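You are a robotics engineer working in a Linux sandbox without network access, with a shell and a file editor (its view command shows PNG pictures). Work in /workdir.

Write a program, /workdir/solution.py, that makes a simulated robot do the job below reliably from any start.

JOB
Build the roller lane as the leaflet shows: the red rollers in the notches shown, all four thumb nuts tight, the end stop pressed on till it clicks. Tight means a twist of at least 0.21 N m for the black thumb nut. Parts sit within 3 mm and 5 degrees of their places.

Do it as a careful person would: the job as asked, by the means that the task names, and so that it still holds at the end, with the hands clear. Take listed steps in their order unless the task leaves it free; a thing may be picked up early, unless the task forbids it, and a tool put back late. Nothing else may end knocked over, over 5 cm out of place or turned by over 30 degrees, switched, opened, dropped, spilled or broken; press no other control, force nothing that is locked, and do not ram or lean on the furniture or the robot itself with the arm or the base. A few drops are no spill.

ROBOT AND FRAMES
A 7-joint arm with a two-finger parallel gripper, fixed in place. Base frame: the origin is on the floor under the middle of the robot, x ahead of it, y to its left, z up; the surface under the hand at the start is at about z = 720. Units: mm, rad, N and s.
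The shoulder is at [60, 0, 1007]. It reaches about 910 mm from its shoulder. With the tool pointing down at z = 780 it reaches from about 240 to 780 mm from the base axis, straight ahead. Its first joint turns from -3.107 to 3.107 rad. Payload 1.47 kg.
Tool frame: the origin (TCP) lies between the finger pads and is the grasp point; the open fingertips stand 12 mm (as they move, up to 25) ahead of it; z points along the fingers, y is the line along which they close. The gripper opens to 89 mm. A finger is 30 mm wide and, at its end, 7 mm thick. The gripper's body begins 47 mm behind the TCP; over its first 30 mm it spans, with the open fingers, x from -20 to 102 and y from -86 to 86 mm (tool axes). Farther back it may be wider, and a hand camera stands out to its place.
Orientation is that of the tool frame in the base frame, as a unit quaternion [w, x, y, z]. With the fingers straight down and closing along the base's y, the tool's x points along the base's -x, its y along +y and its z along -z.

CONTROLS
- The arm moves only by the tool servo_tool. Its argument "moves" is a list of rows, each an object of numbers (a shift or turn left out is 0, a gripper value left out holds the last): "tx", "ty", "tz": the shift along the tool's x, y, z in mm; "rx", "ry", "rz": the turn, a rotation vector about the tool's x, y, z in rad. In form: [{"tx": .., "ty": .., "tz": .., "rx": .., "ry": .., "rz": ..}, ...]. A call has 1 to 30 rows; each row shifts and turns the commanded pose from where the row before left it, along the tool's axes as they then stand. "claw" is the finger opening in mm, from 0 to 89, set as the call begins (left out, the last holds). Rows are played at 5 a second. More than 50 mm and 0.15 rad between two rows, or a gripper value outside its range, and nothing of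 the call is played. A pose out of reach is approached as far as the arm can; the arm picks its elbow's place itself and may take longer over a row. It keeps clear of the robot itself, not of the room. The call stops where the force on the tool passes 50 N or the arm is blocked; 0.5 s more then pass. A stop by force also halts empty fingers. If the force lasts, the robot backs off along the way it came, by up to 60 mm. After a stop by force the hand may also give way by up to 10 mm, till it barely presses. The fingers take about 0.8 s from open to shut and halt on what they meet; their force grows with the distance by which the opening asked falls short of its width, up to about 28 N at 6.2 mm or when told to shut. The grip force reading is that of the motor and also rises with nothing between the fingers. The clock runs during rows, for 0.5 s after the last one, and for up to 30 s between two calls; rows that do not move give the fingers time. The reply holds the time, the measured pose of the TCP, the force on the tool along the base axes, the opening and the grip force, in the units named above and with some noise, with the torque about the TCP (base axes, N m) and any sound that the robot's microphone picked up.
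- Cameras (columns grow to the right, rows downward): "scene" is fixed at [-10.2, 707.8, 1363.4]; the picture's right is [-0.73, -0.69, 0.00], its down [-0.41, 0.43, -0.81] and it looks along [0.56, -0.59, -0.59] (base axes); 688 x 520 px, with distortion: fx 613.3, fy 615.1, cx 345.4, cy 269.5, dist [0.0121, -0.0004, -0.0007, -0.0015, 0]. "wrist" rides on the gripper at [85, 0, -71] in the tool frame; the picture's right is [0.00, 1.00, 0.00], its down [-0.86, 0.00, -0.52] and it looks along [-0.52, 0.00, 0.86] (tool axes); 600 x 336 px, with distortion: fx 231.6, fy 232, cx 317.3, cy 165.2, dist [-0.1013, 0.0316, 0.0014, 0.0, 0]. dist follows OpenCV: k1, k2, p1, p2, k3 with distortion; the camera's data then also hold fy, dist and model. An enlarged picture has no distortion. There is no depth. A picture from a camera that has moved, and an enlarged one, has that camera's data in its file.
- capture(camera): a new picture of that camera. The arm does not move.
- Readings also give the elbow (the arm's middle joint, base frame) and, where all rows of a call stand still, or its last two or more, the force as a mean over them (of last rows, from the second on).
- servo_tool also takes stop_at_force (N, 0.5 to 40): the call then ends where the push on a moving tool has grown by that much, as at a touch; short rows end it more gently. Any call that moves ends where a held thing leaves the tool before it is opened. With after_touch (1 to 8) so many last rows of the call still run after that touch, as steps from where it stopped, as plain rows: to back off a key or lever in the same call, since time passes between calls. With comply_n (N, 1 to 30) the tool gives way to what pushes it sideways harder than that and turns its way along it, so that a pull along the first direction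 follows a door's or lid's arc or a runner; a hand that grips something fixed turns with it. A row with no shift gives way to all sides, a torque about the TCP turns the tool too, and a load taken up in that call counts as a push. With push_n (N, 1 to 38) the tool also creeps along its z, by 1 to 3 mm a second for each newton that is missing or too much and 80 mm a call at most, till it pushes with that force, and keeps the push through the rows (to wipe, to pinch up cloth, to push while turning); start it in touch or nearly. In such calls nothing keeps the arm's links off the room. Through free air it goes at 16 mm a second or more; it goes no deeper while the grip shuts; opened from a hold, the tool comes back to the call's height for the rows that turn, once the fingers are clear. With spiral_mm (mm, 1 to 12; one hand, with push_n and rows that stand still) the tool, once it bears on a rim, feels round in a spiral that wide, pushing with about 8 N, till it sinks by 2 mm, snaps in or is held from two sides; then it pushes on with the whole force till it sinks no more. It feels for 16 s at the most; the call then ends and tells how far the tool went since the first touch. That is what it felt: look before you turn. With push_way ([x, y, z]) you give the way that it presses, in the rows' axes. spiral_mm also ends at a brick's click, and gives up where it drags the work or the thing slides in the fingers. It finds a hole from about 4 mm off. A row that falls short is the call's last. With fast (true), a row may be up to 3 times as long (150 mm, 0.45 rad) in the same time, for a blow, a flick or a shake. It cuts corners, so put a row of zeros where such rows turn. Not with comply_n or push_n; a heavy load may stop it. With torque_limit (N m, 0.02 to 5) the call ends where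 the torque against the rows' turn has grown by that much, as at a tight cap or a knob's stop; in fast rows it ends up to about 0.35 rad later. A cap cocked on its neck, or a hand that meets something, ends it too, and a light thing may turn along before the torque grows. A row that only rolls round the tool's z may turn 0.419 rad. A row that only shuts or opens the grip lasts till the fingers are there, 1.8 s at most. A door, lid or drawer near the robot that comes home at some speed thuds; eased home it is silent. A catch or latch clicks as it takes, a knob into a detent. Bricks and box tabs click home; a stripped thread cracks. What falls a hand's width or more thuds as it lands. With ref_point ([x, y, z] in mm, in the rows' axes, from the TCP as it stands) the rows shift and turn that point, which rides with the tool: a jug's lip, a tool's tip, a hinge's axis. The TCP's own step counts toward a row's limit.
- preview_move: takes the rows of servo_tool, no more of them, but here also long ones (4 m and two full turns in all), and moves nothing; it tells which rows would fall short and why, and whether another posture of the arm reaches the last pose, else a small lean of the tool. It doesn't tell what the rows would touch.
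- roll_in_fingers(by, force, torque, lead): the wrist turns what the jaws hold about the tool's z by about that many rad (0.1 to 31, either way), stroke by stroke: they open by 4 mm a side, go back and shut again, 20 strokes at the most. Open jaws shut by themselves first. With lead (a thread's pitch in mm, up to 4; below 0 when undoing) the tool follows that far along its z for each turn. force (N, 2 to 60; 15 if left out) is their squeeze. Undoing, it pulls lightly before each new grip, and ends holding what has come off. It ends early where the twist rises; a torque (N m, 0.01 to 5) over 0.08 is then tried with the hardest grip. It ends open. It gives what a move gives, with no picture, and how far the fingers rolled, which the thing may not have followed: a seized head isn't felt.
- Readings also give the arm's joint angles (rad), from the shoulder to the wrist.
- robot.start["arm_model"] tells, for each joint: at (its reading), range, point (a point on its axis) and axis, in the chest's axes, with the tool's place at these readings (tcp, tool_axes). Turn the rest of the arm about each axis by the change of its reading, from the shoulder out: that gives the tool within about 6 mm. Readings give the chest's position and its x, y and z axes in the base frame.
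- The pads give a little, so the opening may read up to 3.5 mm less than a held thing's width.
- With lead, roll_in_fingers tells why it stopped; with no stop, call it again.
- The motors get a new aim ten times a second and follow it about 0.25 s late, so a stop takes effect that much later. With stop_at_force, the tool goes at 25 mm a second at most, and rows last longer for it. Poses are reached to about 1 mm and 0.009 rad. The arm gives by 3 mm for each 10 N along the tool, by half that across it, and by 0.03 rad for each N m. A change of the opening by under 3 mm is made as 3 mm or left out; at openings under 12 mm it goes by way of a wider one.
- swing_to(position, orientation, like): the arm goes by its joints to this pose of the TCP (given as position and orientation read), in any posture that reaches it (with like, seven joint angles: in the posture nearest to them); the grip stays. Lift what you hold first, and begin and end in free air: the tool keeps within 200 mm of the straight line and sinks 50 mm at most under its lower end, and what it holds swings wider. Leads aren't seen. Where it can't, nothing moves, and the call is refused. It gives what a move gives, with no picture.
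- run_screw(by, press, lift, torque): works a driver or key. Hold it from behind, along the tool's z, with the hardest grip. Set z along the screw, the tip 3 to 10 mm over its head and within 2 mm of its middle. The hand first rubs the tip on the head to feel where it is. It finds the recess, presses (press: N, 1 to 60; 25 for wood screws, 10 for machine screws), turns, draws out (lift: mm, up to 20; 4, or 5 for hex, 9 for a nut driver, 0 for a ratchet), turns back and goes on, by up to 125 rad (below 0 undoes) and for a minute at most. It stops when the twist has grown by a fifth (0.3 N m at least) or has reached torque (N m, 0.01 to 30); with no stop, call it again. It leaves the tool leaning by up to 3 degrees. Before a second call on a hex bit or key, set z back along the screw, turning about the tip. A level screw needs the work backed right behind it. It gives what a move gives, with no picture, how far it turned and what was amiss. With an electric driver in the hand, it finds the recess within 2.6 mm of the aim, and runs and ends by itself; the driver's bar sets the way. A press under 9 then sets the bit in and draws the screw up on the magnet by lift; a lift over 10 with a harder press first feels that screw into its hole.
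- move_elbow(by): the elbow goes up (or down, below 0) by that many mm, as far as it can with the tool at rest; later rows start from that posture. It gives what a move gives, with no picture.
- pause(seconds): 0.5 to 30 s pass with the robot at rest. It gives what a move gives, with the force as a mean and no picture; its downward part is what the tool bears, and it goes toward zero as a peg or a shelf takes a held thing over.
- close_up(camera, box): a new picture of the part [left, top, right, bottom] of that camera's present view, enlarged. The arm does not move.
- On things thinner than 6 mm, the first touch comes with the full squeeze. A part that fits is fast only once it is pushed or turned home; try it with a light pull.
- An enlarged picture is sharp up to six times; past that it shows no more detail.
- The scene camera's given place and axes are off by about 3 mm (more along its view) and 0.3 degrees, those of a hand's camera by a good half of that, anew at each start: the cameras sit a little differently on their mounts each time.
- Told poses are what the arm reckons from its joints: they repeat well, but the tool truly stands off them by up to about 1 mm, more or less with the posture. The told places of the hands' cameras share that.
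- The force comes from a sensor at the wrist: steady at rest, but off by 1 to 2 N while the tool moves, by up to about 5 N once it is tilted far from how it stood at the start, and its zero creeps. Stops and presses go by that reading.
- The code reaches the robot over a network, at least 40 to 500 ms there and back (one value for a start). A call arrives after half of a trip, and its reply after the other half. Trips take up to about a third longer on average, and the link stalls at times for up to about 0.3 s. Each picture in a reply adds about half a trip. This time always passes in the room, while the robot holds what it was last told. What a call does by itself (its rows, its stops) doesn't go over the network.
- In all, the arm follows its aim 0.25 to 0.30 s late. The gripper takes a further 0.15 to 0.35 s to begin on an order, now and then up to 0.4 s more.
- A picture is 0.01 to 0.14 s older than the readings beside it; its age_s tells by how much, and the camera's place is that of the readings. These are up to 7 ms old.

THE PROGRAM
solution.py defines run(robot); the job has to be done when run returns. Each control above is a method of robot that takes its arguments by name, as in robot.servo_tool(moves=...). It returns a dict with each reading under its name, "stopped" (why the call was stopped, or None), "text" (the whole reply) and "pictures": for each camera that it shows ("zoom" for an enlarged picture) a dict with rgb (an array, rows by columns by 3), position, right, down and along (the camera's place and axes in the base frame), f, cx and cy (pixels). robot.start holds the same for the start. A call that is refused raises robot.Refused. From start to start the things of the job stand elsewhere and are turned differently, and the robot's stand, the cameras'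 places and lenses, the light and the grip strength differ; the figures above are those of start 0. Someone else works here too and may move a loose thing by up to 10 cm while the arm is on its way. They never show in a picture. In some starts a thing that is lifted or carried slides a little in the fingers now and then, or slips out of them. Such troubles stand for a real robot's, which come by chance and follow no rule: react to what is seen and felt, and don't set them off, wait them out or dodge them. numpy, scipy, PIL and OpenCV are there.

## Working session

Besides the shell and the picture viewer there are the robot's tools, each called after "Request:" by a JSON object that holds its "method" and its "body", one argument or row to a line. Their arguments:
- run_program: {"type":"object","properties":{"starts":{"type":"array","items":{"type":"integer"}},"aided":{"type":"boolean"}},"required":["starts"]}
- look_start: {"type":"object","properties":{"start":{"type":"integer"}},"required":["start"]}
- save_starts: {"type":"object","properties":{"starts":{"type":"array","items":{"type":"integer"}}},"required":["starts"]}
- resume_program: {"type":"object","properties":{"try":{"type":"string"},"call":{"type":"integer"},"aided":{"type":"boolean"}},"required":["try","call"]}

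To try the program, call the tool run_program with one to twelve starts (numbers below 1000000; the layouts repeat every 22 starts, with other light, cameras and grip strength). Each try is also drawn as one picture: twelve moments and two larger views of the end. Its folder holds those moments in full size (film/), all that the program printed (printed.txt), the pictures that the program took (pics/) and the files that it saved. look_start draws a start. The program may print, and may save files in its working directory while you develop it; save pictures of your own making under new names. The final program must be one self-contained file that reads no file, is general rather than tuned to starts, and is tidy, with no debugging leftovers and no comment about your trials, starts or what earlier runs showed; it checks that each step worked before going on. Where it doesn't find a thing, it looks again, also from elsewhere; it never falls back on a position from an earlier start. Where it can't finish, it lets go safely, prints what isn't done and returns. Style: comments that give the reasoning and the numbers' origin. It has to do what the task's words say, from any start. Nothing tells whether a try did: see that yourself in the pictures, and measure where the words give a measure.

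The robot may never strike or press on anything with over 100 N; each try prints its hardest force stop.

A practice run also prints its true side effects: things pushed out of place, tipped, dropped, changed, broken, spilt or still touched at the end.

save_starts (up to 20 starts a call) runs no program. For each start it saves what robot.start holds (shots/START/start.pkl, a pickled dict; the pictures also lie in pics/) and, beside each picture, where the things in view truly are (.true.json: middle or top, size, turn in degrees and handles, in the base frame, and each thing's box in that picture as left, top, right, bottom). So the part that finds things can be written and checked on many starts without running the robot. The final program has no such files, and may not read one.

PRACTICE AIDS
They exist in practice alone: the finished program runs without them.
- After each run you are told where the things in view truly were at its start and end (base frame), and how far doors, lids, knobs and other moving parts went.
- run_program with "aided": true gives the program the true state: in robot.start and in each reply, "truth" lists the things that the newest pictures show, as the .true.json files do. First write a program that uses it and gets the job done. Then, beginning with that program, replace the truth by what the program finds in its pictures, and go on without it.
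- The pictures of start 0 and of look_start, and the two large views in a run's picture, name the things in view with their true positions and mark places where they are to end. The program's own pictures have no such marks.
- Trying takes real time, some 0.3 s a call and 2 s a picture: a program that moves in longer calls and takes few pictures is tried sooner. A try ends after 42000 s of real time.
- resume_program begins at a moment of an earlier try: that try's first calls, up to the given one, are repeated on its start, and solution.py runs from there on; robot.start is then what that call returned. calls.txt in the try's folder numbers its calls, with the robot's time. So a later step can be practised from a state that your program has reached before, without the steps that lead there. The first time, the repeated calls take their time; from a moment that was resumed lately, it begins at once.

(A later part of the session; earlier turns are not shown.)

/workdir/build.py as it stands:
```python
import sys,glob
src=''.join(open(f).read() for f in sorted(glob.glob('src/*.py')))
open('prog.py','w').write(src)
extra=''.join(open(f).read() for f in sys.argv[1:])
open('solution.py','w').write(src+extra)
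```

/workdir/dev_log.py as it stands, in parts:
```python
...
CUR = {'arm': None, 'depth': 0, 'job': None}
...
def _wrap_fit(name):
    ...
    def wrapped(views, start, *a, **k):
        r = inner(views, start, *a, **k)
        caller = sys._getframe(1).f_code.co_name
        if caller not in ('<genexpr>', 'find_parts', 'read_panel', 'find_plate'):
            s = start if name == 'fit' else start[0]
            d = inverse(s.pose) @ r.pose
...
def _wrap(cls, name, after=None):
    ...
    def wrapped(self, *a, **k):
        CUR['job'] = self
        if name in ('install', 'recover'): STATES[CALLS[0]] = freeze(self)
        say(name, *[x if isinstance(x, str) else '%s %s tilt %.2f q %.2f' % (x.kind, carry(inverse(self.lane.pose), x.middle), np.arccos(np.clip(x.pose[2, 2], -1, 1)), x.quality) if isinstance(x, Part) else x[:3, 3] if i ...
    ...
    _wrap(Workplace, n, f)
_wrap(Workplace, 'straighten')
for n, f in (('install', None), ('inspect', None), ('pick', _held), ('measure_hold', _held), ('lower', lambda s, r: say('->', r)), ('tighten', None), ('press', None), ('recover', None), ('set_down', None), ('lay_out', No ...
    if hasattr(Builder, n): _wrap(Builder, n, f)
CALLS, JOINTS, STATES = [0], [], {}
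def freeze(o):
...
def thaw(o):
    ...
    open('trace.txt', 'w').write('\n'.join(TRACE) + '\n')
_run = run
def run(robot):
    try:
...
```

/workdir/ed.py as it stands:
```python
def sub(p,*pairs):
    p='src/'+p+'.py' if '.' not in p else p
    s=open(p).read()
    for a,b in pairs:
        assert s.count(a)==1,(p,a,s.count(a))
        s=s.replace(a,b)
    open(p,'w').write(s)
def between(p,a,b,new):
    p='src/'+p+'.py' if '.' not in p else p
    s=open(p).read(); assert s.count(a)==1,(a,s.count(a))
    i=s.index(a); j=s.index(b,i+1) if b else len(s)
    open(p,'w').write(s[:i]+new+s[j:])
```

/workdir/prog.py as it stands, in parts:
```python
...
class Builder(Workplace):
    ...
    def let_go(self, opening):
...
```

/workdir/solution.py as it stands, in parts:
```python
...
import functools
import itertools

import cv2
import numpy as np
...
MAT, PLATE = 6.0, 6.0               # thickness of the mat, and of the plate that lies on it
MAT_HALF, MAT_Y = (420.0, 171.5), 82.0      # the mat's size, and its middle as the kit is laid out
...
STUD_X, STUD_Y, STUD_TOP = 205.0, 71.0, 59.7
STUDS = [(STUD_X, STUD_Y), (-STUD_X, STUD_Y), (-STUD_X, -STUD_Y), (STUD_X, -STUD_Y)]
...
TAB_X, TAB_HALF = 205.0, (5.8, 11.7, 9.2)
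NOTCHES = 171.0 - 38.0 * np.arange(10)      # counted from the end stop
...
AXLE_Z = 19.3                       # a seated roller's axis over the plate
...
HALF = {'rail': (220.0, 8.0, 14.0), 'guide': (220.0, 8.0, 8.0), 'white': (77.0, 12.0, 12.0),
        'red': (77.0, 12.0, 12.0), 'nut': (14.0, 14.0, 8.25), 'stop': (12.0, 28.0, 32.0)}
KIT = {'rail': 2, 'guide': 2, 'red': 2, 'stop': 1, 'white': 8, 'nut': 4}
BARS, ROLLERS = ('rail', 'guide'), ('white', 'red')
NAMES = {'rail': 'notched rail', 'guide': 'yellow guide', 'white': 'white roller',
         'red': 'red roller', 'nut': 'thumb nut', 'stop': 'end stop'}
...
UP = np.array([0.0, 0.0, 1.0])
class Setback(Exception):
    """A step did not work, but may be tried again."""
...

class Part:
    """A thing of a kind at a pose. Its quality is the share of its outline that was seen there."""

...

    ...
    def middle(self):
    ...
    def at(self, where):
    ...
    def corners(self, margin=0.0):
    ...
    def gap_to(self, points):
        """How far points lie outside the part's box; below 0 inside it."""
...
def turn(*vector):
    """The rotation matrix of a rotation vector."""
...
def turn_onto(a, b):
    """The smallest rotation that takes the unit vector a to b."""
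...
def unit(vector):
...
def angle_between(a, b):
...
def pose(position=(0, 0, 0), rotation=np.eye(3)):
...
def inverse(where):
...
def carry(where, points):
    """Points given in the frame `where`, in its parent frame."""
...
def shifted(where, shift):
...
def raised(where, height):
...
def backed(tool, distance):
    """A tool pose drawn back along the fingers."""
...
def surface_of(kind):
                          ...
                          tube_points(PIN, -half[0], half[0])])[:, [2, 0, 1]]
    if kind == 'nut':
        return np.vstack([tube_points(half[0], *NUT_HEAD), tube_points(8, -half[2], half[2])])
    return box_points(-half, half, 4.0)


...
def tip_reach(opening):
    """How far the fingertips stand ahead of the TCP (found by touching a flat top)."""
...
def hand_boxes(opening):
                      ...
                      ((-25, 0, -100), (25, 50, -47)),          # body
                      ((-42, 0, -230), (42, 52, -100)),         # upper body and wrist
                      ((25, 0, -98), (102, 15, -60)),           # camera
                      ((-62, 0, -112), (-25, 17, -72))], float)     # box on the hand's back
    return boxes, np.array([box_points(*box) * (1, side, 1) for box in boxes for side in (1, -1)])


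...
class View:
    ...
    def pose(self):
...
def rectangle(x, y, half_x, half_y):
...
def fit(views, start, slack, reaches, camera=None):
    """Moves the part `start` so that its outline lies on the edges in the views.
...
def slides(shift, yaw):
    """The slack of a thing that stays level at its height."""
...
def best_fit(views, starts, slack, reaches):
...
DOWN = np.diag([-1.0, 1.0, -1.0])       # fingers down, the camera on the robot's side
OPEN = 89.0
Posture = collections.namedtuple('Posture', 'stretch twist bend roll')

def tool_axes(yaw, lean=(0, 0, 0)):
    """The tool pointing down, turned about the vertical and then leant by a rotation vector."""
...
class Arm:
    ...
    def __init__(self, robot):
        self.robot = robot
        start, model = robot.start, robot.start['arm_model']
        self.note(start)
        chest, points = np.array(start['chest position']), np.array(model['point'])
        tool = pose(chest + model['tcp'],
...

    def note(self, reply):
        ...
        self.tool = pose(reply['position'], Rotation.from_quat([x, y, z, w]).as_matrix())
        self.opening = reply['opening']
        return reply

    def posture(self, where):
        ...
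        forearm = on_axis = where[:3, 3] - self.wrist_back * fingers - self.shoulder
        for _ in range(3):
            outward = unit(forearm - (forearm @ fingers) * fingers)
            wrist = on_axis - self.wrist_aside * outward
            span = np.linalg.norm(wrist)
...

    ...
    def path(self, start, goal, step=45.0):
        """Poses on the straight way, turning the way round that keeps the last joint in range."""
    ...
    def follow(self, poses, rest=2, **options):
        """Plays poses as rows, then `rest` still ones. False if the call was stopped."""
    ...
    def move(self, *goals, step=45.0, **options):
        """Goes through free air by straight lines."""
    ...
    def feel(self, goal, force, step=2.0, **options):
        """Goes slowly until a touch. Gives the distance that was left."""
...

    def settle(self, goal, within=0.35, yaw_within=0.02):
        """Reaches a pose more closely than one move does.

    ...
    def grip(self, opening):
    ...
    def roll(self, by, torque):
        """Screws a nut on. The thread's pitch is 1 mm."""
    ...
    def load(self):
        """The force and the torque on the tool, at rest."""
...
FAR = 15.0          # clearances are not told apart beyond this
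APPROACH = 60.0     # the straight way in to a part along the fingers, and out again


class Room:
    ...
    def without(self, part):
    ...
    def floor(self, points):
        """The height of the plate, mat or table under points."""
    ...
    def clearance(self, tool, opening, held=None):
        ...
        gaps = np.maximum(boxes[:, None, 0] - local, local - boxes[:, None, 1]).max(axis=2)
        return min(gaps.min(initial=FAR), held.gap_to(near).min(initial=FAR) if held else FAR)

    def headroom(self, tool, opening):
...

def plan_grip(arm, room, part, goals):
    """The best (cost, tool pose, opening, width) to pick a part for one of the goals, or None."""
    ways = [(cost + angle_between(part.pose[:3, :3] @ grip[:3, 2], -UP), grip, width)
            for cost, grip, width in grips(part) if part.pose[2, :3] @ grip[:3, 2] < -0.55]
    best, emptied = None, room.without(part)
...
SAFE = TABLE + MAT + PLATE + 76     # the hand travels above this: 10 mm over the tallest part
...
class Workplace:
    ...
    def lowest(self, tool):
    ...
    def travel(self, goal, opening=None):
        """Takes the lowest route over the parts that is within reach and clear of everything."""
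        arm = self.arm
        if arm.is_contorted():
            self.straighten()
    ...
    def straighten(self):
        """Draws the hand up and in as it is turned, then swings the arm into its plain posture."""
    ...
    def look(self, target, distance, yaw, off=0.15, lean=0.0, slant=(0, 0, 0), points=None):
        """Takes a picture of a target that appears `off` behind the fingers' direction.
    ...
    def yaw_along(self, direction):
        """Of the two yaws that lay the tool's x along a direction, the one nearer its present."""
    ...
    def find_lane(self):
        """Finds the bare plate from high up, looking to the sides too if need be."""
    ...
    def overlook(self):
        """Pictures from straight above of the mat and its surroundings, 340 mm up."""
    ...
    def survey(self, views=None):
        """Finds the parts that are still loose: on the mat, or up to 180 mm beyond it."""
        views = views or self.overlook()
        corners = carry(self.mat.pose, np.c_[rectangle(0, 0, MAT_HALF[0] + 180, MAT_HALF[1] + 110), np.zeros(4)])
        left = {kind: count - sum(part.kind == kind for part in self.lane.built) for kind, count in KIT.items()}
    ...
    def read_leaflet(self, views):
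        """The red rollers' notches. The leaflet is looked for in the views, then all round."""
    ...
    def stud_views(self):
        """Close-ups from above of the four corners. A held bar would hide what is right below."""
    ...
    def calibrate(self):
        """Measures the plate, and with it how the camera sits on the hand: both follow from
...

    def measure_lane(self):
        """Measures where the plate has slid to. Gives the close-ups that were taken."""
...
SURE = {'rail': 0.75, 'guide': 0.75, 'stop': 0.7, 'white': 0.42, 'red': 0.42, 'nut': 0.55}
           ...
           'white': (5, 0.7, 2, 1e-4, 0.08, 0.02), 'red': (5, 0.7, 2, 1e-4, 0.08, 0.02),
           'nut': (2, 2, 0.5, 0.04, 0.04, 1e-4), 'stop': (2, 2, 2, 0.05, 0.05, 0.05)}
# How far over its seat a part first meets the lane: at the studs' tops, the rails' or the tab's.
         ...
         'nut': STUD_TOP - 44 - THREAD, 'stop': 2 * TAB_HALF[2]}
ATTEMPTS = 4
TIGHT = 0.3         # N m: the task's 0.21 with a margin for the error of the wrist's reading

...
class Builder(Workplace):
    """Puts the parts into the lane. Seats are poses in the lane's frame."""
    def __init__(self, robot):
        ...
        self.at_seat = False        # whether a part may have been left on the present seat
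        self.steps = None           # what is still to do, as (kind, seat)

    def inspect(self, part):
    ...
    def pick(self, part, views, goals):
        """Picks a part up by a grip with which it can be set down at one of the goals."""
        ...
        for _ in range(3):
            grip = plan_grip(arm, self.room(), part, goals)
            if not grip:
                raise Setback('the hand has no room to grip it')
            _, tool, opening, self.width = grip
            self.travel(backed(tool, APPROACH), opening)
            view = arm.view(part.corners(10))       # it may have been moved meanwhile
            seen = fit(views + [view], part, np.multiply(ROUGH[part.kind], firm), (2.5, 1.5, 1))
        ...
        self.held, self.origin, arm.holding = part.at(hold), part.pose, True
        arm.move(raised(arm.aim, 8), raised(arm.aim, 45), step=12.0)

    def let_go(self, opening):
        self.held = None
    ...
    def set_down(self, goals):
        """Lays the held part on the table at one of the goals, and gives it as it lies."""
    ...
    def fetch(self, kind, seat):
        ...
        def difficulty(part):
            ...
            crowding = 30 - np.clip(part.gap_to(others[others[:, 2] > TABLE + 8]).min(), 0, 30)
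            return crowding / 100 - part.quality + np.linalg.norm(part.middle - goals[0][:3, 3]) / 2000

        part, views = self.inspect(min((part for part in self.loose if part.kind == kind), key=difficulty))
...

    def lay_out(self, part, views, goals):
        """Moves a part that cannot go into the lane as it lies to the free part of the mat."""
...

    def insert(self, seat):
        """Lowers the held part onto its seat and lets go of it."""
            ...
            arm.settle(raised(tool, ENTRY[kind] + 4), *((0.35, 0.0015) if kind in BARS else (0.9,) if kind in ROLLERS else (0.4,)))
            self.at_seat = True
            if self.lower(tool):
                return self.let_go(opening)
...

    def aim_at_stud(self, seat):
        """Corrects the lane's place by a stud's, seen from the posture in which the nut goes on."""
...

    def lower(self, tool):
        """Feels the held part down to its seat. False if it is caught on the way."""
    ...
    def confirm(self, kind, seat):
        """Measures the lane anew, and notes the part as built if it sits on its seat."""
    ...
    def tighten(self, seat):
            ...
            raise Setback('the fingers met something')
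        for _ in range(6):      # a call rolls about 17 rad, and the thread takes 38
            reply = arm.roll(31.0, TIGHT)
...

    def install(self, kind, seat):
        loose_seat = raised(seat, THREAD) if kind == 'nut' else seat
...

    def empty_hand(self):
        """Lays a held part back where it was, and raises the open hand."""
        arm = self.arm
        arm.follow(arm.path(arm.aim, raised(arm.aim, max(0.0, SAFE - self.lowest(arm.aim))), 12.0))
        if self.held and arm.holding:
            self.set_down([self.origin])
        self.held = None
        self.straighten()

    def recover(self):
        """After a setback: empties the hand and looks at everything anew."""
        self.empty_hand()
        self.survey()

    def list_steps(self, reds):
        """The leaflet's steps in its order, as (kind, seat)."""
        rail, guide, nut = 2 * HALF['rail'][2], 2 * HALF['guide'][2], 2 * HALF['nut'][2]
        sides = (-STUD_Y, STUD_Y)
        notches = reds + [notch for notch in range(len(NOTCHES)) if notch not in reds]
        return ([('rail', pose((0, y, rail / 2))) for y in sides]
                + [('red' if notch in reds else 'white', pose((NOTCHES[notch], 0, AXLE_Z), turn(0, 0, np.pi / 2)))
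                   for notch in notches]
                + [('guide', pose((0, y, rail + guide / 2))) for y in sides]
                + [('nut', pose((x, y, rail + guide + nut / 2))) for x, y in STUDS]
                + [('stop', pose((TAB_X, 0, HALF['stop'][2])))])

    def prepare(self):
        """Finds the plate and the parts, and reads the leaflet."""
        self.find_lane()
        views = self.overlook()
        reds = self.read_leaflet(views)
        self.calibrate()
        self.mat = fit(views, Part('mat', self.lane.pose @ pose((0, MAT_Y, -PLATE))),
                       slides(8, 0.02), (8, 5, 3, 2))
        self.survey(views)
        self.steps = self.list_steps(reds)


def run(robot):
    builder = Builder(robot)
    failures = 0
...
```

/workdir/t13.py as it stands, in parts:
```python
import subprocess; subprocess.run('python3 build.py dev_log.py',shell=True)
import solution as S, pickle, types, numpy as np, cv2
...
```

```bash
cd /workdir && cp -r src src_bak1 && cat > e1.py <<'E'
from ed import *
sub('10_head',
 ("'stop': (12.0, 28.0, 32.0)}","'stop': (12.0, 28.0, 33.0)}"),
 ("import itertools\n","import itertools\nimport re\n"),
 ("""                      ((-62, 0, -112), (-25, 17, -72))], float)     # box on the hand's back""",
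  """                      ((-62, 0, -112), (-25, 17, -72)),         # box on the hand's back
                      ((-65, 0, -400), (65, 65, -230))], float)     # the arm's last joints"""),
 ("# upper body and wrist","# upper body"))
sub('40_arm',
 ("""        start, model = robot.start, robot.start['arm_model']
        self.note(start)""","""        start, model = robot.start, robot.start['arm_model']
        self.snapped = False            # whether something has been heard to click home
        self.note(start)"""),
 ("""        self.opening = reply['opening']
        return reply""","""        self.opening = reply['opening']
        self.snapped |= bool(re.search('snap|click', str(reply.get('heard'))))
        return reply"""),
 ("""    def settle(self""","""    def bear_down(self, zero, most):
        \"\"\"From a touch, presses straight down until a click or a force; then eases off.

        Under load the arm gives outward by 0.4 mm for each mm that it gives upward, which would
        jam a push fit. So each step leads inward, and yields to what side force is left.\"\"\"
        inward = unit((self.shoulder - self.aim[:3, 3]) * (1, 1, 0))
        way, force = [self.aim], np.zeros(3)
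        while not self.snapped and force[2] < most and len(way) < 35:       # about 2 N a step
            way.append(shifted(self.aim, 0.15 * force * (1, 1, 0) + 1.5 * (0.4 * inward - UP)))
            if not self.follow(way[-1:], rest=3):
                break
            force = self.reply['mean force'] - zero
        self.follow(way[::-2] + way[:1], rest=0)

    def settle(self"""))
sub('50_plan',
 ("APPROACH = 60.0     # the straight way in to a part along the fingers, and out again\n",
  "APPROACH = 60.0     # the straight way in to a part along the fingers, and out again\n"
  "BEYOND = (180, 105)     # parts are looked for, and the hand goes, so far beside and behind the mat\n"),
 ("""        return min(gaps.min(initial=FAR), held.gap_to(near).min(initial=FAR) if held else FAR)
""","""        return min(gaps.min(initial=FAR), held.gap_to(near).min(initial=FAR) if held else FAR,
                   self.fence(corners))

    def fence(self, points):
        \"\"\"How far points keep from the back of the table, where tall things stand unmeasured.\"\"\"
        x, y, _ = carry(inverse(self.mat.pose), points).T
        beside, behind = np.add(MAT_HALF, BEYOND)
        return np.minimum(y + behind, np.maximum(beside - np.abs(x), y + MAT_Y)).min()
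"""),
 ("""def plan_grip(arm, room, part, goals):
    \"\"\"The best (cost, tool pose, opening, width) to pick a part for one of the goals, or None.\"\"\"
    ways = [(cost + angle_between(part.pose[:3, :3] @ grip[:3, 2], -UP), grip, width)
""","""def plan_grip(arm, room, part, goals, failed=()):
    \"\"\"The best (cost, tool pose, opening, width) to pick a part for one of the goals, or None.

    Grips like the tool poses that have `failed` before are shunned.\"\"\"
    def shunned(tool):
        return sum(np.linalg.norm(tool[:3, 3] - other[:3, 3]) < 12 and tool[:3, 0] @ other[:3, 0] > 0.9
                   for other in failed)

    ways = [(cost + angle_between(part.pose[:3, :3] @ grip[:3, 2], -UP) + 0.4 * shunned(part.pose @ grip), grip, width)
"""))
sub('60_job',
 ("""on the mat, or up to 180 mm beyond it.""","""on the mat, or somewhat beyond it."""),
 ("rectangle(0, 0, MAT_HALF[0] + 180, MAT_HALF[1] + 110)","rectangle(0, 0, *np.add(MAT_HALF, BEYOND))"),
 ("""        for _ in range(3):
            views = self.stud_views()
""","""        for attempt in range(3):
            if attempt == 2:
                self.refind_lane()
            views = self.stud_views()
"""),
 ("""    def measure_lane(self):""","""    def refind_lane(self):
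        \"\"\"Looks for the lane from high up, in case someone has moved it by up to 10 cm.\"\"\"
        view = self.look(self.lane.middle, 340, np.pi, off=0.35, lean=0.35)
        starts = [self.lane.at(self.lane.pose @ pose((x, y, 0), turn(0, 0, yaw)))
                  for x, y in itertools.product(range(-100, 101, 25), repeat=2) for yaw in (-0.15, 0, 0.15)]
        rough = sorted((fit([view], start, slides(20, 0.15), (20, 14, 9, 5)) for start in starts),
                       key=lambda lane: -lane.quality)
        self.lane = best_fit([view], rough[:10], slides(10, 0.05), (6, 4, 3, 2))

    def measure_lane(self):"""))
sub('70_build',
 ("'nut': (2, 2, 0.5, 0.04, 0.04, 1e-4)","'nut': (0.5, 2, 2, 0.04, 0.04, 1e-4)"),
 ("ATTEMPTS = 4\n","ATTEMPTS = 6\n"),
 ("        self.steps = None           # what is still to do, as (kind, seat)\n",
  "        self.failed = []            # the tool's poses for grips that did not work\n"),
 ("grip = plan_grip(arm, self.room(), part, goals)\n","grip = plan_grip(arm, self.room(), part, goals, self.failed)\n"),
 ("""            self.travel(backed(tool, APPROACH), opening)
            view = arm.view(part.corners(10))""","""            self.failed = failed + [tool]
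            self.travel(backed(tool, APPROACH), opening)
            view = arm.view(part.corners(10))"""),
 ("""        arm = self.arm
        firm = ""","""        arm, failed = self.arm, self.failed
        firm = """),
 ("part, goals, self.failed)\n","part, goals, failed)\n"),
 ("""        arm.move(raised(arm.aim, 8), raised(arm.aim, 45), step=12.0)
""","""        arm.move(raised(arm.aim, 8), raised(arm.aim, 45), step=12.0)
        self.failed = failed
"""),
 ("""            return crowding / 100 - part.quality + np.linalg.norm(part.middle - goals[0][:3, 3]) / 2000
""","""            in_the_way = room.floor(part.middle) > self.lane.middle[2] - 1      # it lies on the lane
            return (crowding / 100 - part.quality - in_the_way
                    + np.linalg.norm(part.middle - goals[0][:3, 3]) / 2000)
"""),
 ("""            if kind == 'nut':
                self.aim_at_stud(seat)
""",""),
 ("""            self.at_seat = True
            if self.lower""","""            self.at_seat, arm.snapped = True, False
            if self.lower"""))
between('70_build','    def aim_at_stud','    def lower','')
between('70_build',"        for _ in range(6):      # a call rolls",'    def install','''        tight = False
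        for _ in range(8):      # a call rolls about 17 rad, and the thread takes 38
            # The nut is tight once a fresh grip meets the twist at once, or slips just short of it.
            reply = arm.roll(1.0 if tight else 31.0, TIGHT)
            slip = re.search(r'about ([\\d.]+) N m', str(reply['stopped']))
            again, tight = tight, 'torque' in str(reply['stopped']) or bool(slip and float(slip[1]) > 0.8 * TIGHT)
            if tight and again and abs(reply['fingers rolled']) < 0.5:
                return arm.move(raised(arm.aim, APPROACH), step=20.0)
        raise Setback('it does not come tight')

    def touch(self, top, yaw):
        """Sets the shut fingertips onto a point. Gives the force reading from before the touch."""
        arm = self.arm
        tool = pose(top + UP * tip_reach(0), tool_axes(yaw))
        self.travel(raised(tool, 35), SHUT)
        arm.move(raised(tool, 12), step=12.0)
        zero = arm.load()[0]
        arm.feel(raised(tool, -8), 3.0)
        if not arm.reply['stopped']:
            raise Setback('the fingers did not meet it')
        return zero

    def drag(self, top, shift, yaw):
        """Slides or rolls a light thing under the fingertips."""
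        arm = self.arm
        self.touch(top, yaw)
        arm.follow(arm.path(arm.aim, shifted(arm.aim, shift), 4.0))
        arm.move(raised(arm.aim, 6), raised(arm.aim, APPROACH), step=20.0)

    def press(self, seat):
        """Presses the end stop home. A push fit takes up to 35 N; the arm stops at 50."""
        arm = self.arm
        if not arm.snapped:
            zero = self.touch(carry(self.lane.pose @ seat, (0, 0, HALF['stop'][2])),
                              self.yaw_along(self.lane.pose[:3, 0]))
            arm.bear_down(zero, 43.0)
            arm.move(raised(arm.aim, APPROACH), step=20.0)
        if not arm.snapped:
            raise Setback('it does not click')

    def centre_rollers(self):
        """Slides back the rollers that have crept along their axes as the plate was shaken."""
        rollers = sorted((part for part in self.lane.built if part.kind in ROLLERS), key=lambda part: part.middle[0])
        self.measure_lane()
        yaw = self.yaw_along(self.lane.pose[:3, 0])
        for group in (rollers[:3], rollers[3:7], rollers[7:]):
            seats = [part.at(self.lane.pose @ pose(part.middle * (1, 0, 1), part.pose[:3, :3])) for part in group]
            frame = np.vstack([seat.corners(6) for seat in seats])
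            for attempt in range(4):
                view = self.look(frame.mean(axis=0), 220, yaw, off=0.25, points=frame)
                seen = [fit([view], seat, (4, 1, 0.5, 1e-4, 0.003, 0.01), (5, 3, 2, 1, 1)) for seat in seats]
                shifts = [(seat.middle - part.middle) @ seat.pose[:3, 0] for seat, part in zip(seats, seen)]
                if min(part.quality for part in seen) < 0.7 * SURE['white']:
                    raise Setback('a roller is not to be seen in its notch')
                if np.abs(shifts).max() < CENTRED or attempt == 3:
                    break
                for part, shift in zip(seen, shifts):
                    if abs(shift) > CENTRED:
                        self.drag(part.middle + UP * HALF['white'][2], shift * part.pose[:3, 0], yaw)
            if np.abs(shifts).max() > 2.5:
                raise Setback('a roller stays off centre')

''')
sub('70_build',("TIGHT = 0.3 ","CENTRED = 1.5       # half the task's 3 mm\nTIGHT = 0.3 "))
sub('40_arm',("OPEN = 89.0\n","OPEN, SHUT = 89.0, 0.1\n"))
between('70_build','    def empty_hand',None,'''    def empty_hand(self):
        """Lays a held part back where it was, and raises the hand."""
        arm = self.arm
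        arm.follow(arm.path(arm.aim, raised(arm.aim, max(0.0, SAFE - self.lowest(arm.aim))), 12.0))
        if self.held and arm.holding:
            self.set_down([self.origin] + self.free_places(self.held.at(self.origin)))
        self.held = None
        self.straighten()

    def recover(self):
        """After a setback: empties the hand and looks at everything anew."""
        self.empty_hand()
        self.measure_lane()
        self.survey()

    def prepare(self):
        """Finds the plate and the parts, and reads the leaflet. Gives its steps as (kind, seat)."""
        self.find_lane()
        views = self.overlook()
        reds = self.read_leaflet(views)
        self.calibrate()
        self.mat = fit(views, Part('mat', self.lane.pose @ pose((0, MAT_Y, -PLATE))),
                       slides(8, 0.02), (8, 5, 3, 2))
        self.survey(views)
        rail, guide, nut = 2 * HALF['rail'][2], 2 * HALF['guide'][2], 2 * HALF['nut'][2]
        sides = (-STUD_Y, STUD_Y)
        notches = reds + [notch for notch in range(len(NOTCHES)) if notch not in reds]
        return ([('rail', pose((0, y, rail / 2))) for y in sides]
                + [('red' if notch in reds else 'white', pose((NOTCHES[notch], 0, AXLE_Z), turn(0, 0, np.pi / 2)))
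                   for notch in notches]
                + [('guide', pose((0, y, rail + guide / 2))) for y in sides]
                + [('nut', pose((x, y, rail + guide + nut / 2))) for x, y in STUDS]
                + [('stop', pose((TAB_X, 0, HALF['stop'][2])))])

    def persist(self, name, action, recover=None):
        """Tries an action until it works, and gives its result. Raises GivenUp if it never does."""
        for attempt in range(ATTEMPTS):
            try:
                if attempt and recover:
                    recover()
                return action()
            except (Setback, self.arm.robot.Refused) as setback:
                print('%s: %s' % (name, setback))
        raise GivenUp(name)


def run(robot):
    builder = Builder(robot)
    steps = []
    try:
        steps = builder.persist('getting ready', builder.prepare)
        while steps:
            builder.persist(NAMES[steps[0][0]], lambda: builder.install(*steps[0]), builder.recover)
            steps.pop(0)
        builder.persist('centring the rollers', builder.centre_rollers, builder.empty_hand)
        print('The lane is built.')
    except GivenUp as step:
        print('Not done: %s' % ', '.join([str(step)] + [NAMES[kind] for kind, _ in steps[1:]]))
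    try:
        builder.persist('clearing the hand', builder.empty_hand)
    except GivenUp:
        print('Not done: the hand could not be drawn clear.')
''')
between('70_build','    def lay_out','    def insert','''    def free_places(self, part):
        """Poses for a part, lying as it does but turned, on a free spot of the mat."""
        room = self.room().without(part)
        spots = carry(self.mat.pose, [(x, 85, 0) for x in (0, 110, -110, 330, -330)])
        up = np.argmax(np.abs(part.pose[2, :3]))
        level = turn_onto(part.pose[:3, up] * np.sign(part.pose[2, up]), UP) @ part.pose[:3, :3]
        for spot in spots:
            places = [pose(spot + UP * HALF[part.kind][up], turn(0, 0, yaw) @ level)
                      for yaw in np.radians(range(0, 360, 30))]
            places = [place for place in places if part.at(place).gap_to(room.points).min() > 30]
            if places:
                return places
        return []

    def lay_out(self, part, views, goals):
        """Moves a part that cannot go into the lane as it lies to the free part of the mat."""
        room = self.room().without(part)
        places = [place for place in self.free_places(part) if plan_grip(self.arm, room, part.at(place), goals)]
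        if not places:
            raise Setback('it lies so that it cannot be put in')
        self.pick(part, views, places)
        return self.set_down(places)

''')
sub('10_head',('''class Part:''','''class GivenUp(Exception):
    """A step has failed too often."""


class Part:'''))
sub('dev_log.py',("('aim_at_stud', None)","('centre_rollers', None), ('drag', None)"),
 ("if name in ('install', 'recover')","if name in ('install', 'recover', 'centre_rollers')"),
 ("_wrap(Workplace, 'straighten')","_wrap(Workplace, 'straighten'); _wrap(Workplace, 'refind_lane')"),
 ("if caller not in ('<genexpr>', 'find_parts'","if caller not in ('<genexpr>', 'refind_lane', 'find_parts'"))
E
python3 e1.py && cat > resume.py <<'E'
"""python3 resume.py dir call [extra dev file] : builds solution.py that goes on from a saved state"""
import sys,pickle,subprocess
d,call=sys.argv[1],int(sys.argv[2])
S=pickle.load(open(d+'/states.pkl','rb'))[call]
open('dev_resume.py','w').write('''
STATE = %r
CALLS[0] = %d
def _init(self, robot):
    self.__dict__.update(thaw(STATE).__dict__)
    self.arm.robot = robot; CUR['arm'] = self.arm
    self.arm.__dict__.setdefault('snapped', False)
    self.arm.note(robot.pause(seconds=0.5))
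    for k, v in DEFAULTS.items(): self.__dict__.setdefault(k, v)
Builder.__init__ = _init
DEFAULTS = {'failed': []}
Builder.prepare = lambda self: list(self.todo)
if STATE['d'].get('in_recover'):
    def _prep(self):
        self.recover(); return list(self.todo)
    Builder.prepare = _prep
''' % (S,call))
subprocess.run(['python3','build.py','dev_log.py','dev_resume.py']+sys.argv[3:])
E
python3 - <<'E'
from ed import *
sub('dev_log.py',("        if name in ('install', 'recover', 'centre_rollers'): STATES[CALLS[0]] = freeze(self)",
"""        if name in ('install', 'recover', 'centre_rollers'):
            self.in_recover = name == 'recover'; STATES[CALLS[0]] = freeze(self)"""),
("_run = run\n","""_prepare = Builder.prepare
def _prep0(self):
    self.todo = _prepare(self); return self.todo
Builder.prepare = _prep0
_run = run
"""))
E
sed -i 's/Builder.prepare = lambda self: list(self.todo)/Builder.prepare = lambda self: self.todo/; s/self.recover(); return list(self.todo)/self.recover(); return self.todo/' resume.py
cat > dev_x.py <<'E'
def _init2(self, robot):
    _init(self, robot)
    self.todo = []
    arm = self.arm; arm.aim = arm.tool
    self.loose = []; self.held = None; arm.holding = False
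Builder.__init__ = _init2
def _p(self):
    seat = pose((TAB_X, 0, 33.0))
    self.press(seat); self.confirm('stop', seat)
    return []
Builder.prepare = _p
E
python3 resume.py runs/015_start0 654 dev_x.py; python3 -c "import solution"
```

```text
(no output)
```

Request:
{"method": "resume_program", "body": {
  "try": "runs/015_start0",
  "call": 686
}}

```text
start 0: the program ran to its end; ended at 2169 s after 245 calls; force stops 0; side effects: none; picture: runs/018_start0/film.png
truly, at the start (base frame, mm): notched rail middle [459.0, 20.0, 740.0], turned -90.0 degrees; yellow guide middle [377.0, 20.0, 734.0], turned -90.0 degrees; notched rail middle [418.0, 20.0, 740.0], turned -90.0 degrees; yellow guide middle [300.0, -44.0, 728.0], turned -92.0 degrees; white roller middle [461.0, 360.0, 738.0], turned -90.0 degrees; red brake roller middle [513.0, -320.0, 738.0], turned -90.0 degrees; white roller middle [357.0, 360.0, 738.0], turned -90.0 degrees; white roller middle [408.0, -357.0, 738.0], turned 99.0 degrees; red brake roller middle [513.0, 360.0, 738.0], turned -90.0 degrees; white roller middle [565.0, -320.0, 738.0], turned -90.0 degrees; white roller middle [298.0, 301.0, 732.0], turned 95.0 degrees; white roller middle [461.0, -320.0, 738.0], turned -90.0 degrees; white roller middle [565.0, 360.0, 738.0], turned -90.0 degrees; white roller middle [357.0, -320.0, 738.0], turned -90.0 degrees; black thumb nut middle [672.0, 302.0, 731.0], turned -114.0 degrees; black thumb nut middle [627.0, 352.0, 734.0], turned -90.0 degrees
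truly, at the end (base frame, mm): notched rail middle [645.0, 20.0, 746.0], turned -90.0 degrees; yellow guide middle [645.0, 21.0, 768.0], turned -90.0 degrees; notched rail middle [503.0, 20.0, 746.0], turned -90.0 degrees; yellow guide middle [502.0, 21.0, 768.0], turned -90.0 degrees; white roller middle [576.0, 77.0, 751.0], turned 180.0 degrees; red brake roller middle [576.0, 40.0, 751.0], turned 0.0 degrees; white roller middle [574.0, 1.0, 751.0], turned 180.0 degrees; white roller middle [575.0, -112.0, 751.0], turned 180.0 degrees; red brake roller middle [576.0, 154.0, 751.0], turned 180.0 degrees; white roller middle [576.0, 116.0, 751.0], turned 0.0 degrees; white roller middle [575.0, -150.0, 751.0], turned 0.0 degrees; white roller middle [574.0, -36.0, 751.0], turned 0.0 degrees; white roller middle [576.0, 192.0, 751.0], turned 180.0 degrees; white roller middle [575.0, -74.0, 751.0], turned 0.0 degrees; black thumb nut middle [645.0, 225.0, 784.0], turned 148.0 degrees; black thumb nut middle [503.0, 225.0, 784.0], turned -138.0 degrees
The lane is built.
calls 899 real 639
```

```bash
cd /workdir && python3 tr.py runs/018_start0 0 100000 | cut -c1-250 | grep -v "pause" | head -150
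```

```text
1786 press [205. 0. 33.] call 655
1790  . feel{ 3.0} pos [574.1, 224.8, 823.7] F [-0.4, -0.2, 1.7] M [0.03, -0.03, 0.01] op 0.0 row 8: touch {'stops so far': '1, the hardest at 50 N', }
1806  . servo_tool pos [573.4, 224.6, 822.5] F [1.1, 0.4, 20.4] M [-0.06, 0.05, 0.0] op 0.0 {'mean force': [1.02, 0.51, 20.44], 'heard': 'snap', 'stops so far': '1, the hardest at 50 N'}
1811 confirm stop [205. 0. 33.] call 671
1811  measure_lane call 671
1822   fit measure_lane lane views [0, 1, 2, 3] q 0.89 [0.89 0.91 0.87 0.9] moved [-0.11 0.03 0.] [0. -0. 0.3]
1822   fit measure_lane lane views [0, 1, 2, 3] q 1.00 [1. 1. 1. 1.] moved [-0.11 -0. -0.] [0. -0. 0.3]
1830  fit seen_on_seat stop views [4, 5] q 0.93 [1. 0.87] moved [0.62 -0.34 0.54] [1.3 -0.8 -0.8]
1830 centre_rollers call 683
1830  measure_lane call 683
1843   fit measure_lane lane views [6, 7, 8, 9] q 0.89 [0.88 0.88 0.92 0.9] moved [0.88 0.28 -0.] [-0. 0. -0.3]
1843   fit measure_lane lane views [6, 7, 8, 9] q 1.00 [1. 1. 1. 1.] moved [0.75 0.24 -0.] [-0. 0. -0.4]
1847  fit centre_rollers white views [10] q 0.70 [0.7] moved [-2.13 -0.01 0.12] [0. -0.1 0.2]
1847  fit centre_rollers white views [10] q 0.80 [0.8] moved [-2.56 -0.42 -0.19] [0. -0.1 0.3]
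1847  fit centre_rollers white views [10] q 0.70 [0.7] moved [-2.07 -0.35 0.1] [0. -0.2 -1.5]
1847  drag call 693
1851   . feel{ 3.0} pos [575.0, -150.1, 787.3] F [-0.2, -0.4, 2.1] M [0.08, 0.02, 0.0] op 0.0 row 9: touch {'stops so far': '1, the hardest at 50 N', }
1857  drag call 699
1861   . feel{ 3.0} pos [575.5, -112.6, 787.2] F [-0.1, -0.4, 2.1] M [0.05, 0.03, 0.0] op 0.0 row 9: touch {'stops so far': '1, the hardest at 50 N', }
1867  drag call 705
1871   . feel{ 3.0} pos [575.3, -74.6, 787.4] F [0.0, -0.1, 1.8] M [0.01, 0.04, 0.0] op 0.0 row 9: touch {'stops so far': '1, the hardest at 50 N', }
1878  fit centre_rollers white views [11] q 0.71 [0.71] moved [-1.96 -0.01 0.13] [0. -0.1 0.7]
1878  fit centre_rollers white views [11] q 0.83 [0.83] moved [-2.35 -0.35 -0.17] [-0. -0.1 0.7]
1878  fit centre_rollers white views [11] q 0.72 [0.72] moved [-1.99 -0.27 0.1] [0. -0.1 -1.]
1878  drag call 713
1882   . feel{ 3.0} pos [575.0, -150.0, 787.3] F [-0.4, -0.3, 1.8] M [0.06, -0.02, 0.01] op 0.0 row 8: touch {'stops so far': '1, the hardest at 50 N', }
1888  drag call 719
1892   . feel{ 3.0} pos [575.3, -112.1, 787.4] F [-0.1, -0.1, 2.0] M [0.01, -0.02, 0.02] op 0.0 row 8: touch {'stops so far': '1, the hardest at 50 N', }
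1898  drag call 725
1902   . feel{ 3.0} pos [574.9, -74.3, 787.6] F [-0.9, -0.4, 2.1] M [0.05, -0.09, 0.02] op 0.0 row 9: touch {'stops so far': '1, the hardest at 50 N', }
1909  fit centre_rollers white views [12] q 0.68 [0.68] moved [-1.81 0.01 -0.02] [0. -0. 0.4]
1909  fit centre_rollers white views [12] q 0.79 [0.79] moved [-2.22 -0.4 -0.2] [-0. -0. 0.3]
1909  fit centre_rollers white views [12] q 0.74 [0.74] moved [-1.81 -0.28 0.07] [0. -0.1 -1.]
1909  drag call 733
1913   . feel{ 3.0} pos [574.8, -150.8, 787.2] F [-0.4, -0.2, 1.7] M [0.03, -0.03, 0.01] op 0.0 row 9: touch {'stops so far': '1, the hardest at 50 N', }
1919  drag call 739
1923   . feel{ 3.0} pos [574.9, -112.0, 787.3] F [0.6, -0.7, 1.6] M [0.09, 0.06, 0.01] op 0.0 row 8: touch {'stops so far': '1, the hardest at 50 N', }
1928  drag call 745
1933   . feel{ 3.0} pos [575.5, -74.8, 787.2] F [0.2, -0.3, 1.8] M [0.05, 0.04, 0.0] op 0.0 row 8: touch {'stops so far': '1, the hardest at 50 N', }
1940  fit centre_rollers white views [13] q 0.70 [0.7] moved [-1.76 -0.13 0.11] [-0. -0. -0.6]
1940  fit centre_rollers white views [13] q 0.78 [0.78] moved [-2.49 -0.44 -0.21] [-0. -0. -0.1]
1940  fit centre_rollers white views [13] q 0.68 [0.68] moved [-2.08 -0.31 0.04] [-0. -0.1 -0.6]
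1942  fit centre_rollers white views [14] q 0.74 [0.74] moved [-2.53 -0.62 -0.23] [0. -0.1 0.9]
1942  fit centre_rollers white views [14] q 0.82 [0.82] moved [-2.5 -0.96 -0.26] [-0. -0.1 3.2]
1942  fit centre_rollers red views [14] q 0.73 [0.73] moved [-2.01 -1.47 -0.05] [-0. -0.1 1.4]
1942  fit centre_rollers white views [14] q 0.68 [0.68] moved [-2.04 -0.7 0.07] [-0. -0.1 1.8]
1942  drag call 755
1947   . feel{ 3.0} pos [575.7, -36.5, 787.2] F [-0.3, -0.6, 1.8] M [0.08, 0.0, 0.02] op 0.0 row 8: touch {'stops so far': '1, the hardest at 50 N', }
1952  drag call 761
1956   . feel{ 3.0} pos [575.8, 1.8, 787.2] F [-0.5, -0.3, 1.9] M [0.03, -0.03, 0.01] op 0.0 row 9: touch {'stops so far': '1, the hardest at 50 N', }
1962  drag call 767
1966   . feel{ 3.0} pos [575.7, 40.0, 787.2] F [-0.5, 0.0, 1.9] M [-0.01, 0.04, 0.0] op 0.0 row 8: touch {'stops so far': '1, the hardest at 50 N', }
1971  drag call 773
1976   . feel{ 3.0} pos [575.6, 77.4, 787.3] F [-0.2, -0.4, 2.0] M [0.04, 0.02, 0.01] op 0.0 row 9: touch {'stops so far': '1, the hardest at 50 N', }
1983  fit centre_rollers white views [15] q 0.77 [0.77] moved [-2.26 -0.45 -0.23] [0. -0.1 0.8]
1983  fit centre_rollers white views [15] q 0.81 [0.81] moved [-2.17 -0.77 -0.24] [-0. -0.1 1.5]
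1983  fit centre_rollers red views [15] q 0.74 [0.74] moved [-2.05 -1.33 -0.05] [0. -0.1 2.9]
1983  fit centre_rollers white views [15] q 0.69 [0.69] moved [-1.98 -0.56 0.07] [-0. -0.1 3.2]
1983  drag call 781
1988   . feel{ 3.0} pos [576.3, -36.0, 787.4] F [-0.3, -0.2, 1.7] M [0.02, 0.0, 0.01] op 0.0 row 9: touch {'stops so far': '1, the hardest at 50 N', }
1993  drag call 787
1997   . feel{ 3.0} pos [575.4, 0.4, 787.3] F [-0.1, -0.5, 1.8] M [0.06, 0.02, 0.01] op 0.0 row 8: touch {'stops so far': '1, the hardest at 50 N', }
2003  drag call 793
2007   . feel{ 3.0} pos [575.6, 39.8, 787.6] F [-0.3, -0.3, 1.8] M [0.02, 0.03, 0.0] op 0.0 row 9: touch {'stops so far': '1, the hardest at 50 N', }
2013  drag call 799
2017   . feel{ 3.0} pos [575.6, 77.3, 787.4] F [-0.2, -0.3, 2.0] M [0.03, 0.04, 0.0] op 0.0 row 9: touch {'stops so far': '1, the hardest at 50 N', }
2024  fit centre_rollers white views [16] q 0.74 [0.74] moved [-2.11 -0.23 -0.19] [0. -0. -0.3]
2024  fit centre_rollers white views [16] q 0.78 [0.78] moved [-1.74 -0.61 -0.26] [-0. -0.1 2.3]
2024  fit centre_rollers red views [16] q 0.68 [0.68] moved [-1.95 -1.14 -0.08] [0. -0.1 2.9]
2024  fit centre_rollers white views [16] q 0.68 [0.68] moved [-1.97 -0.44 0.05] [-0. -0.1 2.1]
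2024  drag call 807
2029   . feel{ 3.0} pos [575.7, -36.5, 787.3] F [-0.2, -0.1, 1.8] M [-0.01, 0.03, 0.01] op 0.0 row 8: touch {'stops so far': '1, the hardest at 50 N', }
2034  drag call 813
2038   . feel{ 3.0} pos [575.1, 1.4, 787.3] F [-0.5, -0.2, 1.7] M [0.01, -0.04, 0.0] op 0.0 row 8: touch {'stops so far': '1, the hardest at 50 N', }
2044  drag call 819
2048   . feel{ 3.0} pos [575.6, 40.0, 787.6] F [-0.4, 0.1, 1.3] M [-0.04, -0.02, 0.0] op 0.0 row 9: touch {'stops so far': '1, the hardest at 50 N', }
2054  drag call 825
2058   . feel{ 3.0} pos [575.7, 76.9, 787.5] F [-0.3, 0.1, 2.0] M [-0.05, 0.05, 0.0] op 0.0 row 10: touch {'stops so far': '1, the hardest at 50 N', }
2066  fit centre_rollers white views [17] q 0.80 [0.8] moved [-1. 0.04 -0.18] [-0. -0.1 1.8]
2066  fit centre_rollers white views [17] q 0.77 [0.77] moved [-1.11 -0.45 -0.26] [-0. -0.1 3.2]
2066  fit centre_rollers red views [17] q 0.73 [0.73] moved [-1.86 -1.03 -0.09] [0. -0.1 2.4]
2066  fit centre_rollers white views [17] q 0.71 [0.71] moved [-2.03 -0.34 -0.25] [-0. -0.1 2.7]
2068  fit centre_rollers white views [18] q 0.71 [0.71] moved [-2.44 -0.72 -0.16] [-0. -0. 0.5]
2068  fit centre_rollers red views [18] q 0.74 [0.74] moved [-1.99 -0.51 0.17] [0. -0.1 1.9]
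2068  fit centre_rollers white views [18] q 0.71 [0.71] moved [-1.98 -0.9 0.16] [-0. -0.1 3.9]
2068  drag call 835
2072   . feel{ 3.0} pos [575.8, 116.0, 787.4] F [-0.6, 0.0, 1.6] M [-0.01, -0.05, -0.01] op 0.0 row 8: touch {'stops so far': '1, the hardest at 50 N', }
2078  drag call 841
2082   . feel{ 3.0} pos [576.1, 154.1, 787.2] F [-0.7, -0.2, 2.0] M [-0.01, -0.04, 0.0] op 0.0 row 9: touch {'stops so far': '1, the hardest at 50 N', }
2087  drag call 847
2092   . feel{ 3.0} pos [576.1, 192.4, 787.5] F [-0.4, -0.2, 1.6] M [0.02, -0.03, 0.01] op 0.0 row 10: touch {'stops so far': '1, the hardest at 50 N', }
2099  fit centre_rollers white views [19] q 0.72 [0.72] moved [-2.3 -0.6 -0.13] [-0. -0. -0.]
2099  fit centre_rollers red views [19] q 0.71 [0.71] moved [-1.98 -0.49 0.18] [0. -0.1 1.]
2099  fit centre_rollers white views [19] q 0.69 [0.69] moved [-1.79 -0.82 0.09] [0. -0.2 2.7]
2099  drag call 855
2103   . feel{ 3.0} pos [575.9, 115.3, 787.4] F [-0.6, -0.1, 1.9] M [-0.01, -0.02, 0.0] op 0.0 row 10: touch {'stops so far': '1, the hardest at 50 N', }
2109  drag call 861
2113   . feel{ 3.0} pos [576.2, 154.5, 787.3] F [-0.7, -0.1, 1.7] M [-0.02, -0.04, 0.01] op 0.0 row 9: touch {'stops so far': '1, the hardest at 50 N', }
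2119  drag call 867
2123   . feel{ 3.0} pos [575.7, 192.1, 787.3] F [-0.2, 0.3, 1.6] M [-0.06, -0.05, 0.0] op 0.0 row 8: touch {'stops so far': '1, the hardest at 50 N', }
2130  fit centre_rollers white views [20] q 0.79 [0.79] moved [-2.34 -0.67 -0.2] [-0. 0. -1.3]
2130  fit centre_rollers red views [20] q 0.72 [0.72] moved [-1.99 -0.55 0.17] [0. -0.1 1.7]
2130  fit centre_rollers white views [20] q 0.68 [0.68] moved [-1.75 -0.83 -0.04] [0. -0.1 3.7]
2130  drag call 875
2135   . feel{ 3.0} pos [576.4, 116.2, 787.5] F [-0.3, -0.2, 1.2] M [0.01, -0.02, 0.0] op 0.0 row 9: touch {'stops so far': '1, the hardest at 50 N', }
2140  drag call 881
2144   . feel{ 3.0} pos [576.1, 154.2, 787.7] F [-0.5, 0.3, 1.7] M [-0.06, -0.05, -0.01] op 0.0 row 9: touch {'stops so far': '1, the hardest at 50 N', }
2150  drag call 887
2154   . feel{ 3.0} pos [576.1, 191.9, 787.5] F [-0.4, 0.1, 1.6] M [-0.03, -0.05, 0.0] op 0.0 row 8: touch {'stops so far': '1, the hardest at 50 N', }
2161  fit centre_rollers white views [21] q 0.72 [0.72] moved [-2.18 -0.8 -0.16] [-0. -0. 0.2]
2161  fit centre_rollers red views [21] q 0.71 [0.71] moved [-2.03 -0.64 0.08] [0. -0.1 1.3]
2161  fit centre_rollers white views [21] q 0.68 [0.68] moved [-1.83 -0.93 -0.05] [0. -0.1 2.4]
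2163 straighten call 896
2169 end
```

View /workdir/runs/018_start0/film.png

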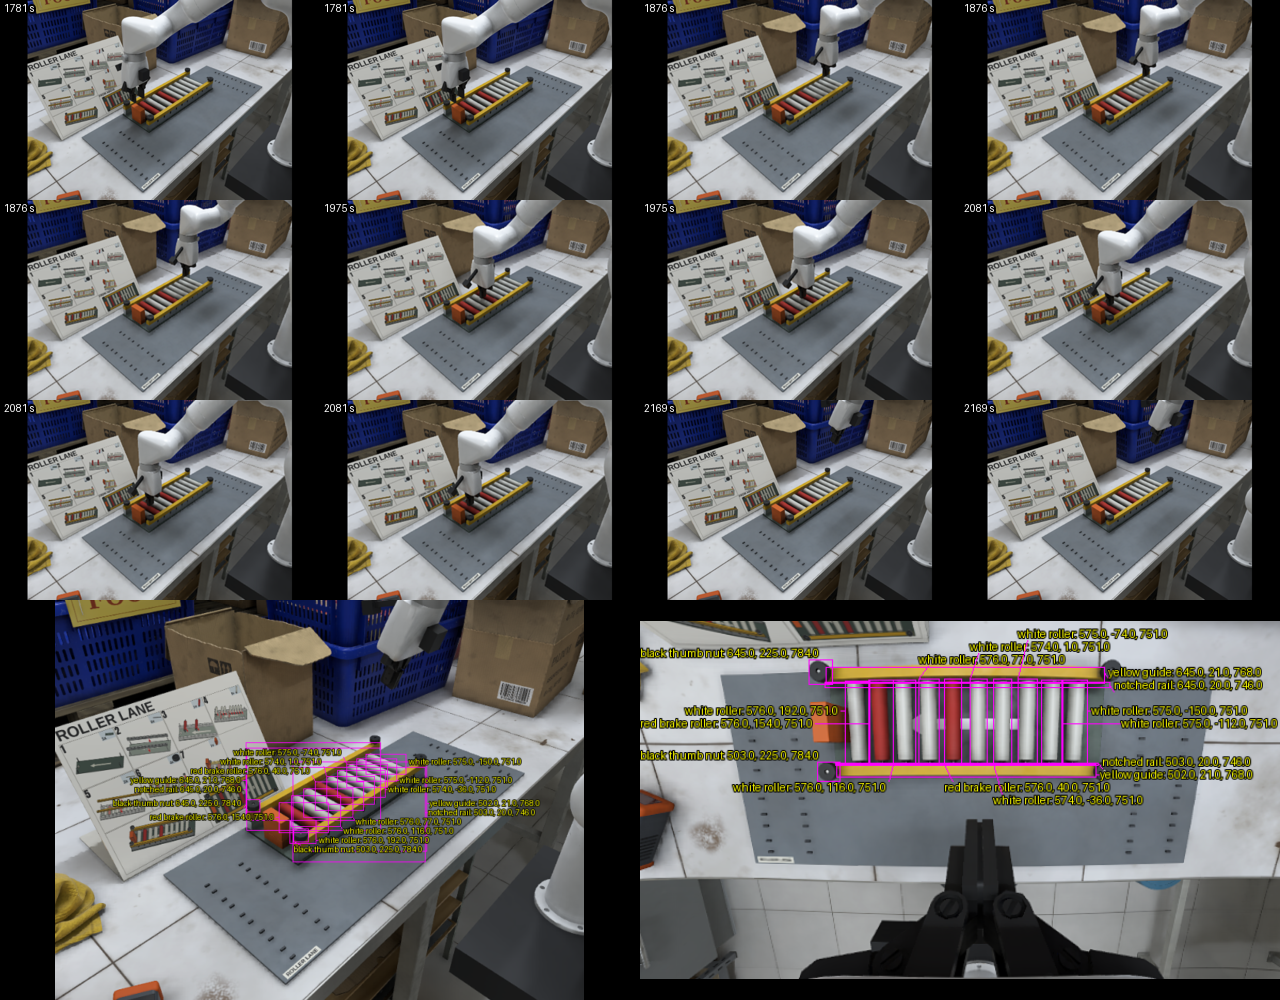

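```bash
cd /workdir && cat > dev_x.py <<'E'
def _init2(self, robot):
    _init(self, robot)
    arm = self.arm; arm.aim = arm.tool
    self.loose = []; self.held = None; arm.holding = False
    self.lane.built.append(Part('stop', pose((TAB_X, 0, 34.0))))
Builder.__init__ = _init2
def _run(robot):
    self = Builder(robot); arm = self.arm; CUR['job'] = self
    self.measure_lane()
    yaw = self.yaw_along(self.lane.pose[:3, 0])
    seats = [Part('white', self.lane.pose @ pose((x, 0, AXLE_Z), turn(0, 0, np.pi / 2))) for x in NOTCHES[6:]]
    frame = np.vstack([seat.corners(6) for seat in seats])
    def measure():
        view = self.look(frame.mean(axis=0), 220, yaw, off=0.25, points=frame)
        seen = [fit([view], seat, (4, 1, 0.5, 1e-4, 0.003, 0.01), (5, 3, 2, 1, 1)) for seat in seats]
        shifts = [(seat.middle - part.middle) @ seat.pose[:3, 0] for seat, part in zip(seats, seen)]
        print('shifts', np.array(shifts)); return seen, shifts
    seen, shifts = measure()
    for k, push in ((0, 0), (1, 3)):
        part = seen[k]
        zero = self.touch(part.middle + 12 * UP, yaw)
        arm.follow([shifted(arm.aim, -push * UP)], rest=3); print(arm.reply['position'], arm.reply['mean force'] - zero)
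        for _ in range(4):
            arm.follow([shifted(arm.aim, 1.0 * part.pose[:3, 0])], rest=3); print(' ', arm.reply['position'], arm.reply['mean force'] - zero)
        arm.move(raised(arm.aim, 8), raised(arm.aim, 60))
    for k, depth in ((2, 2.0), (3, -1.0)):
        part = seen[k]
        tool = pose(part.middle + UP * (tip_reach(24) - depth), tool_axes(self.yaw_along(part.pose[:3, 0])))
        self.travel(raised(tool, 40), 30)
        arm.settle(raised(tool, 20), 0.6)
        arm.feel(tool, 4.0)
        arm.grip(0); print('grip', arm.opening, arm.reply['position'], arm.load())
        arm.follow([shifted(arm.aim, shifts[k] * part.pose[:3, 0])], rest=3); print(' ', arm.reply['position'], arm.reply['mean force'])
        self.let_go(30)
    seen, shifts = measure()
    self.measure_lane()
E
python3 resume.py runs/015_start0 654 dev_x.py; python3 -c "import solution"
```

```text
(no output)
```

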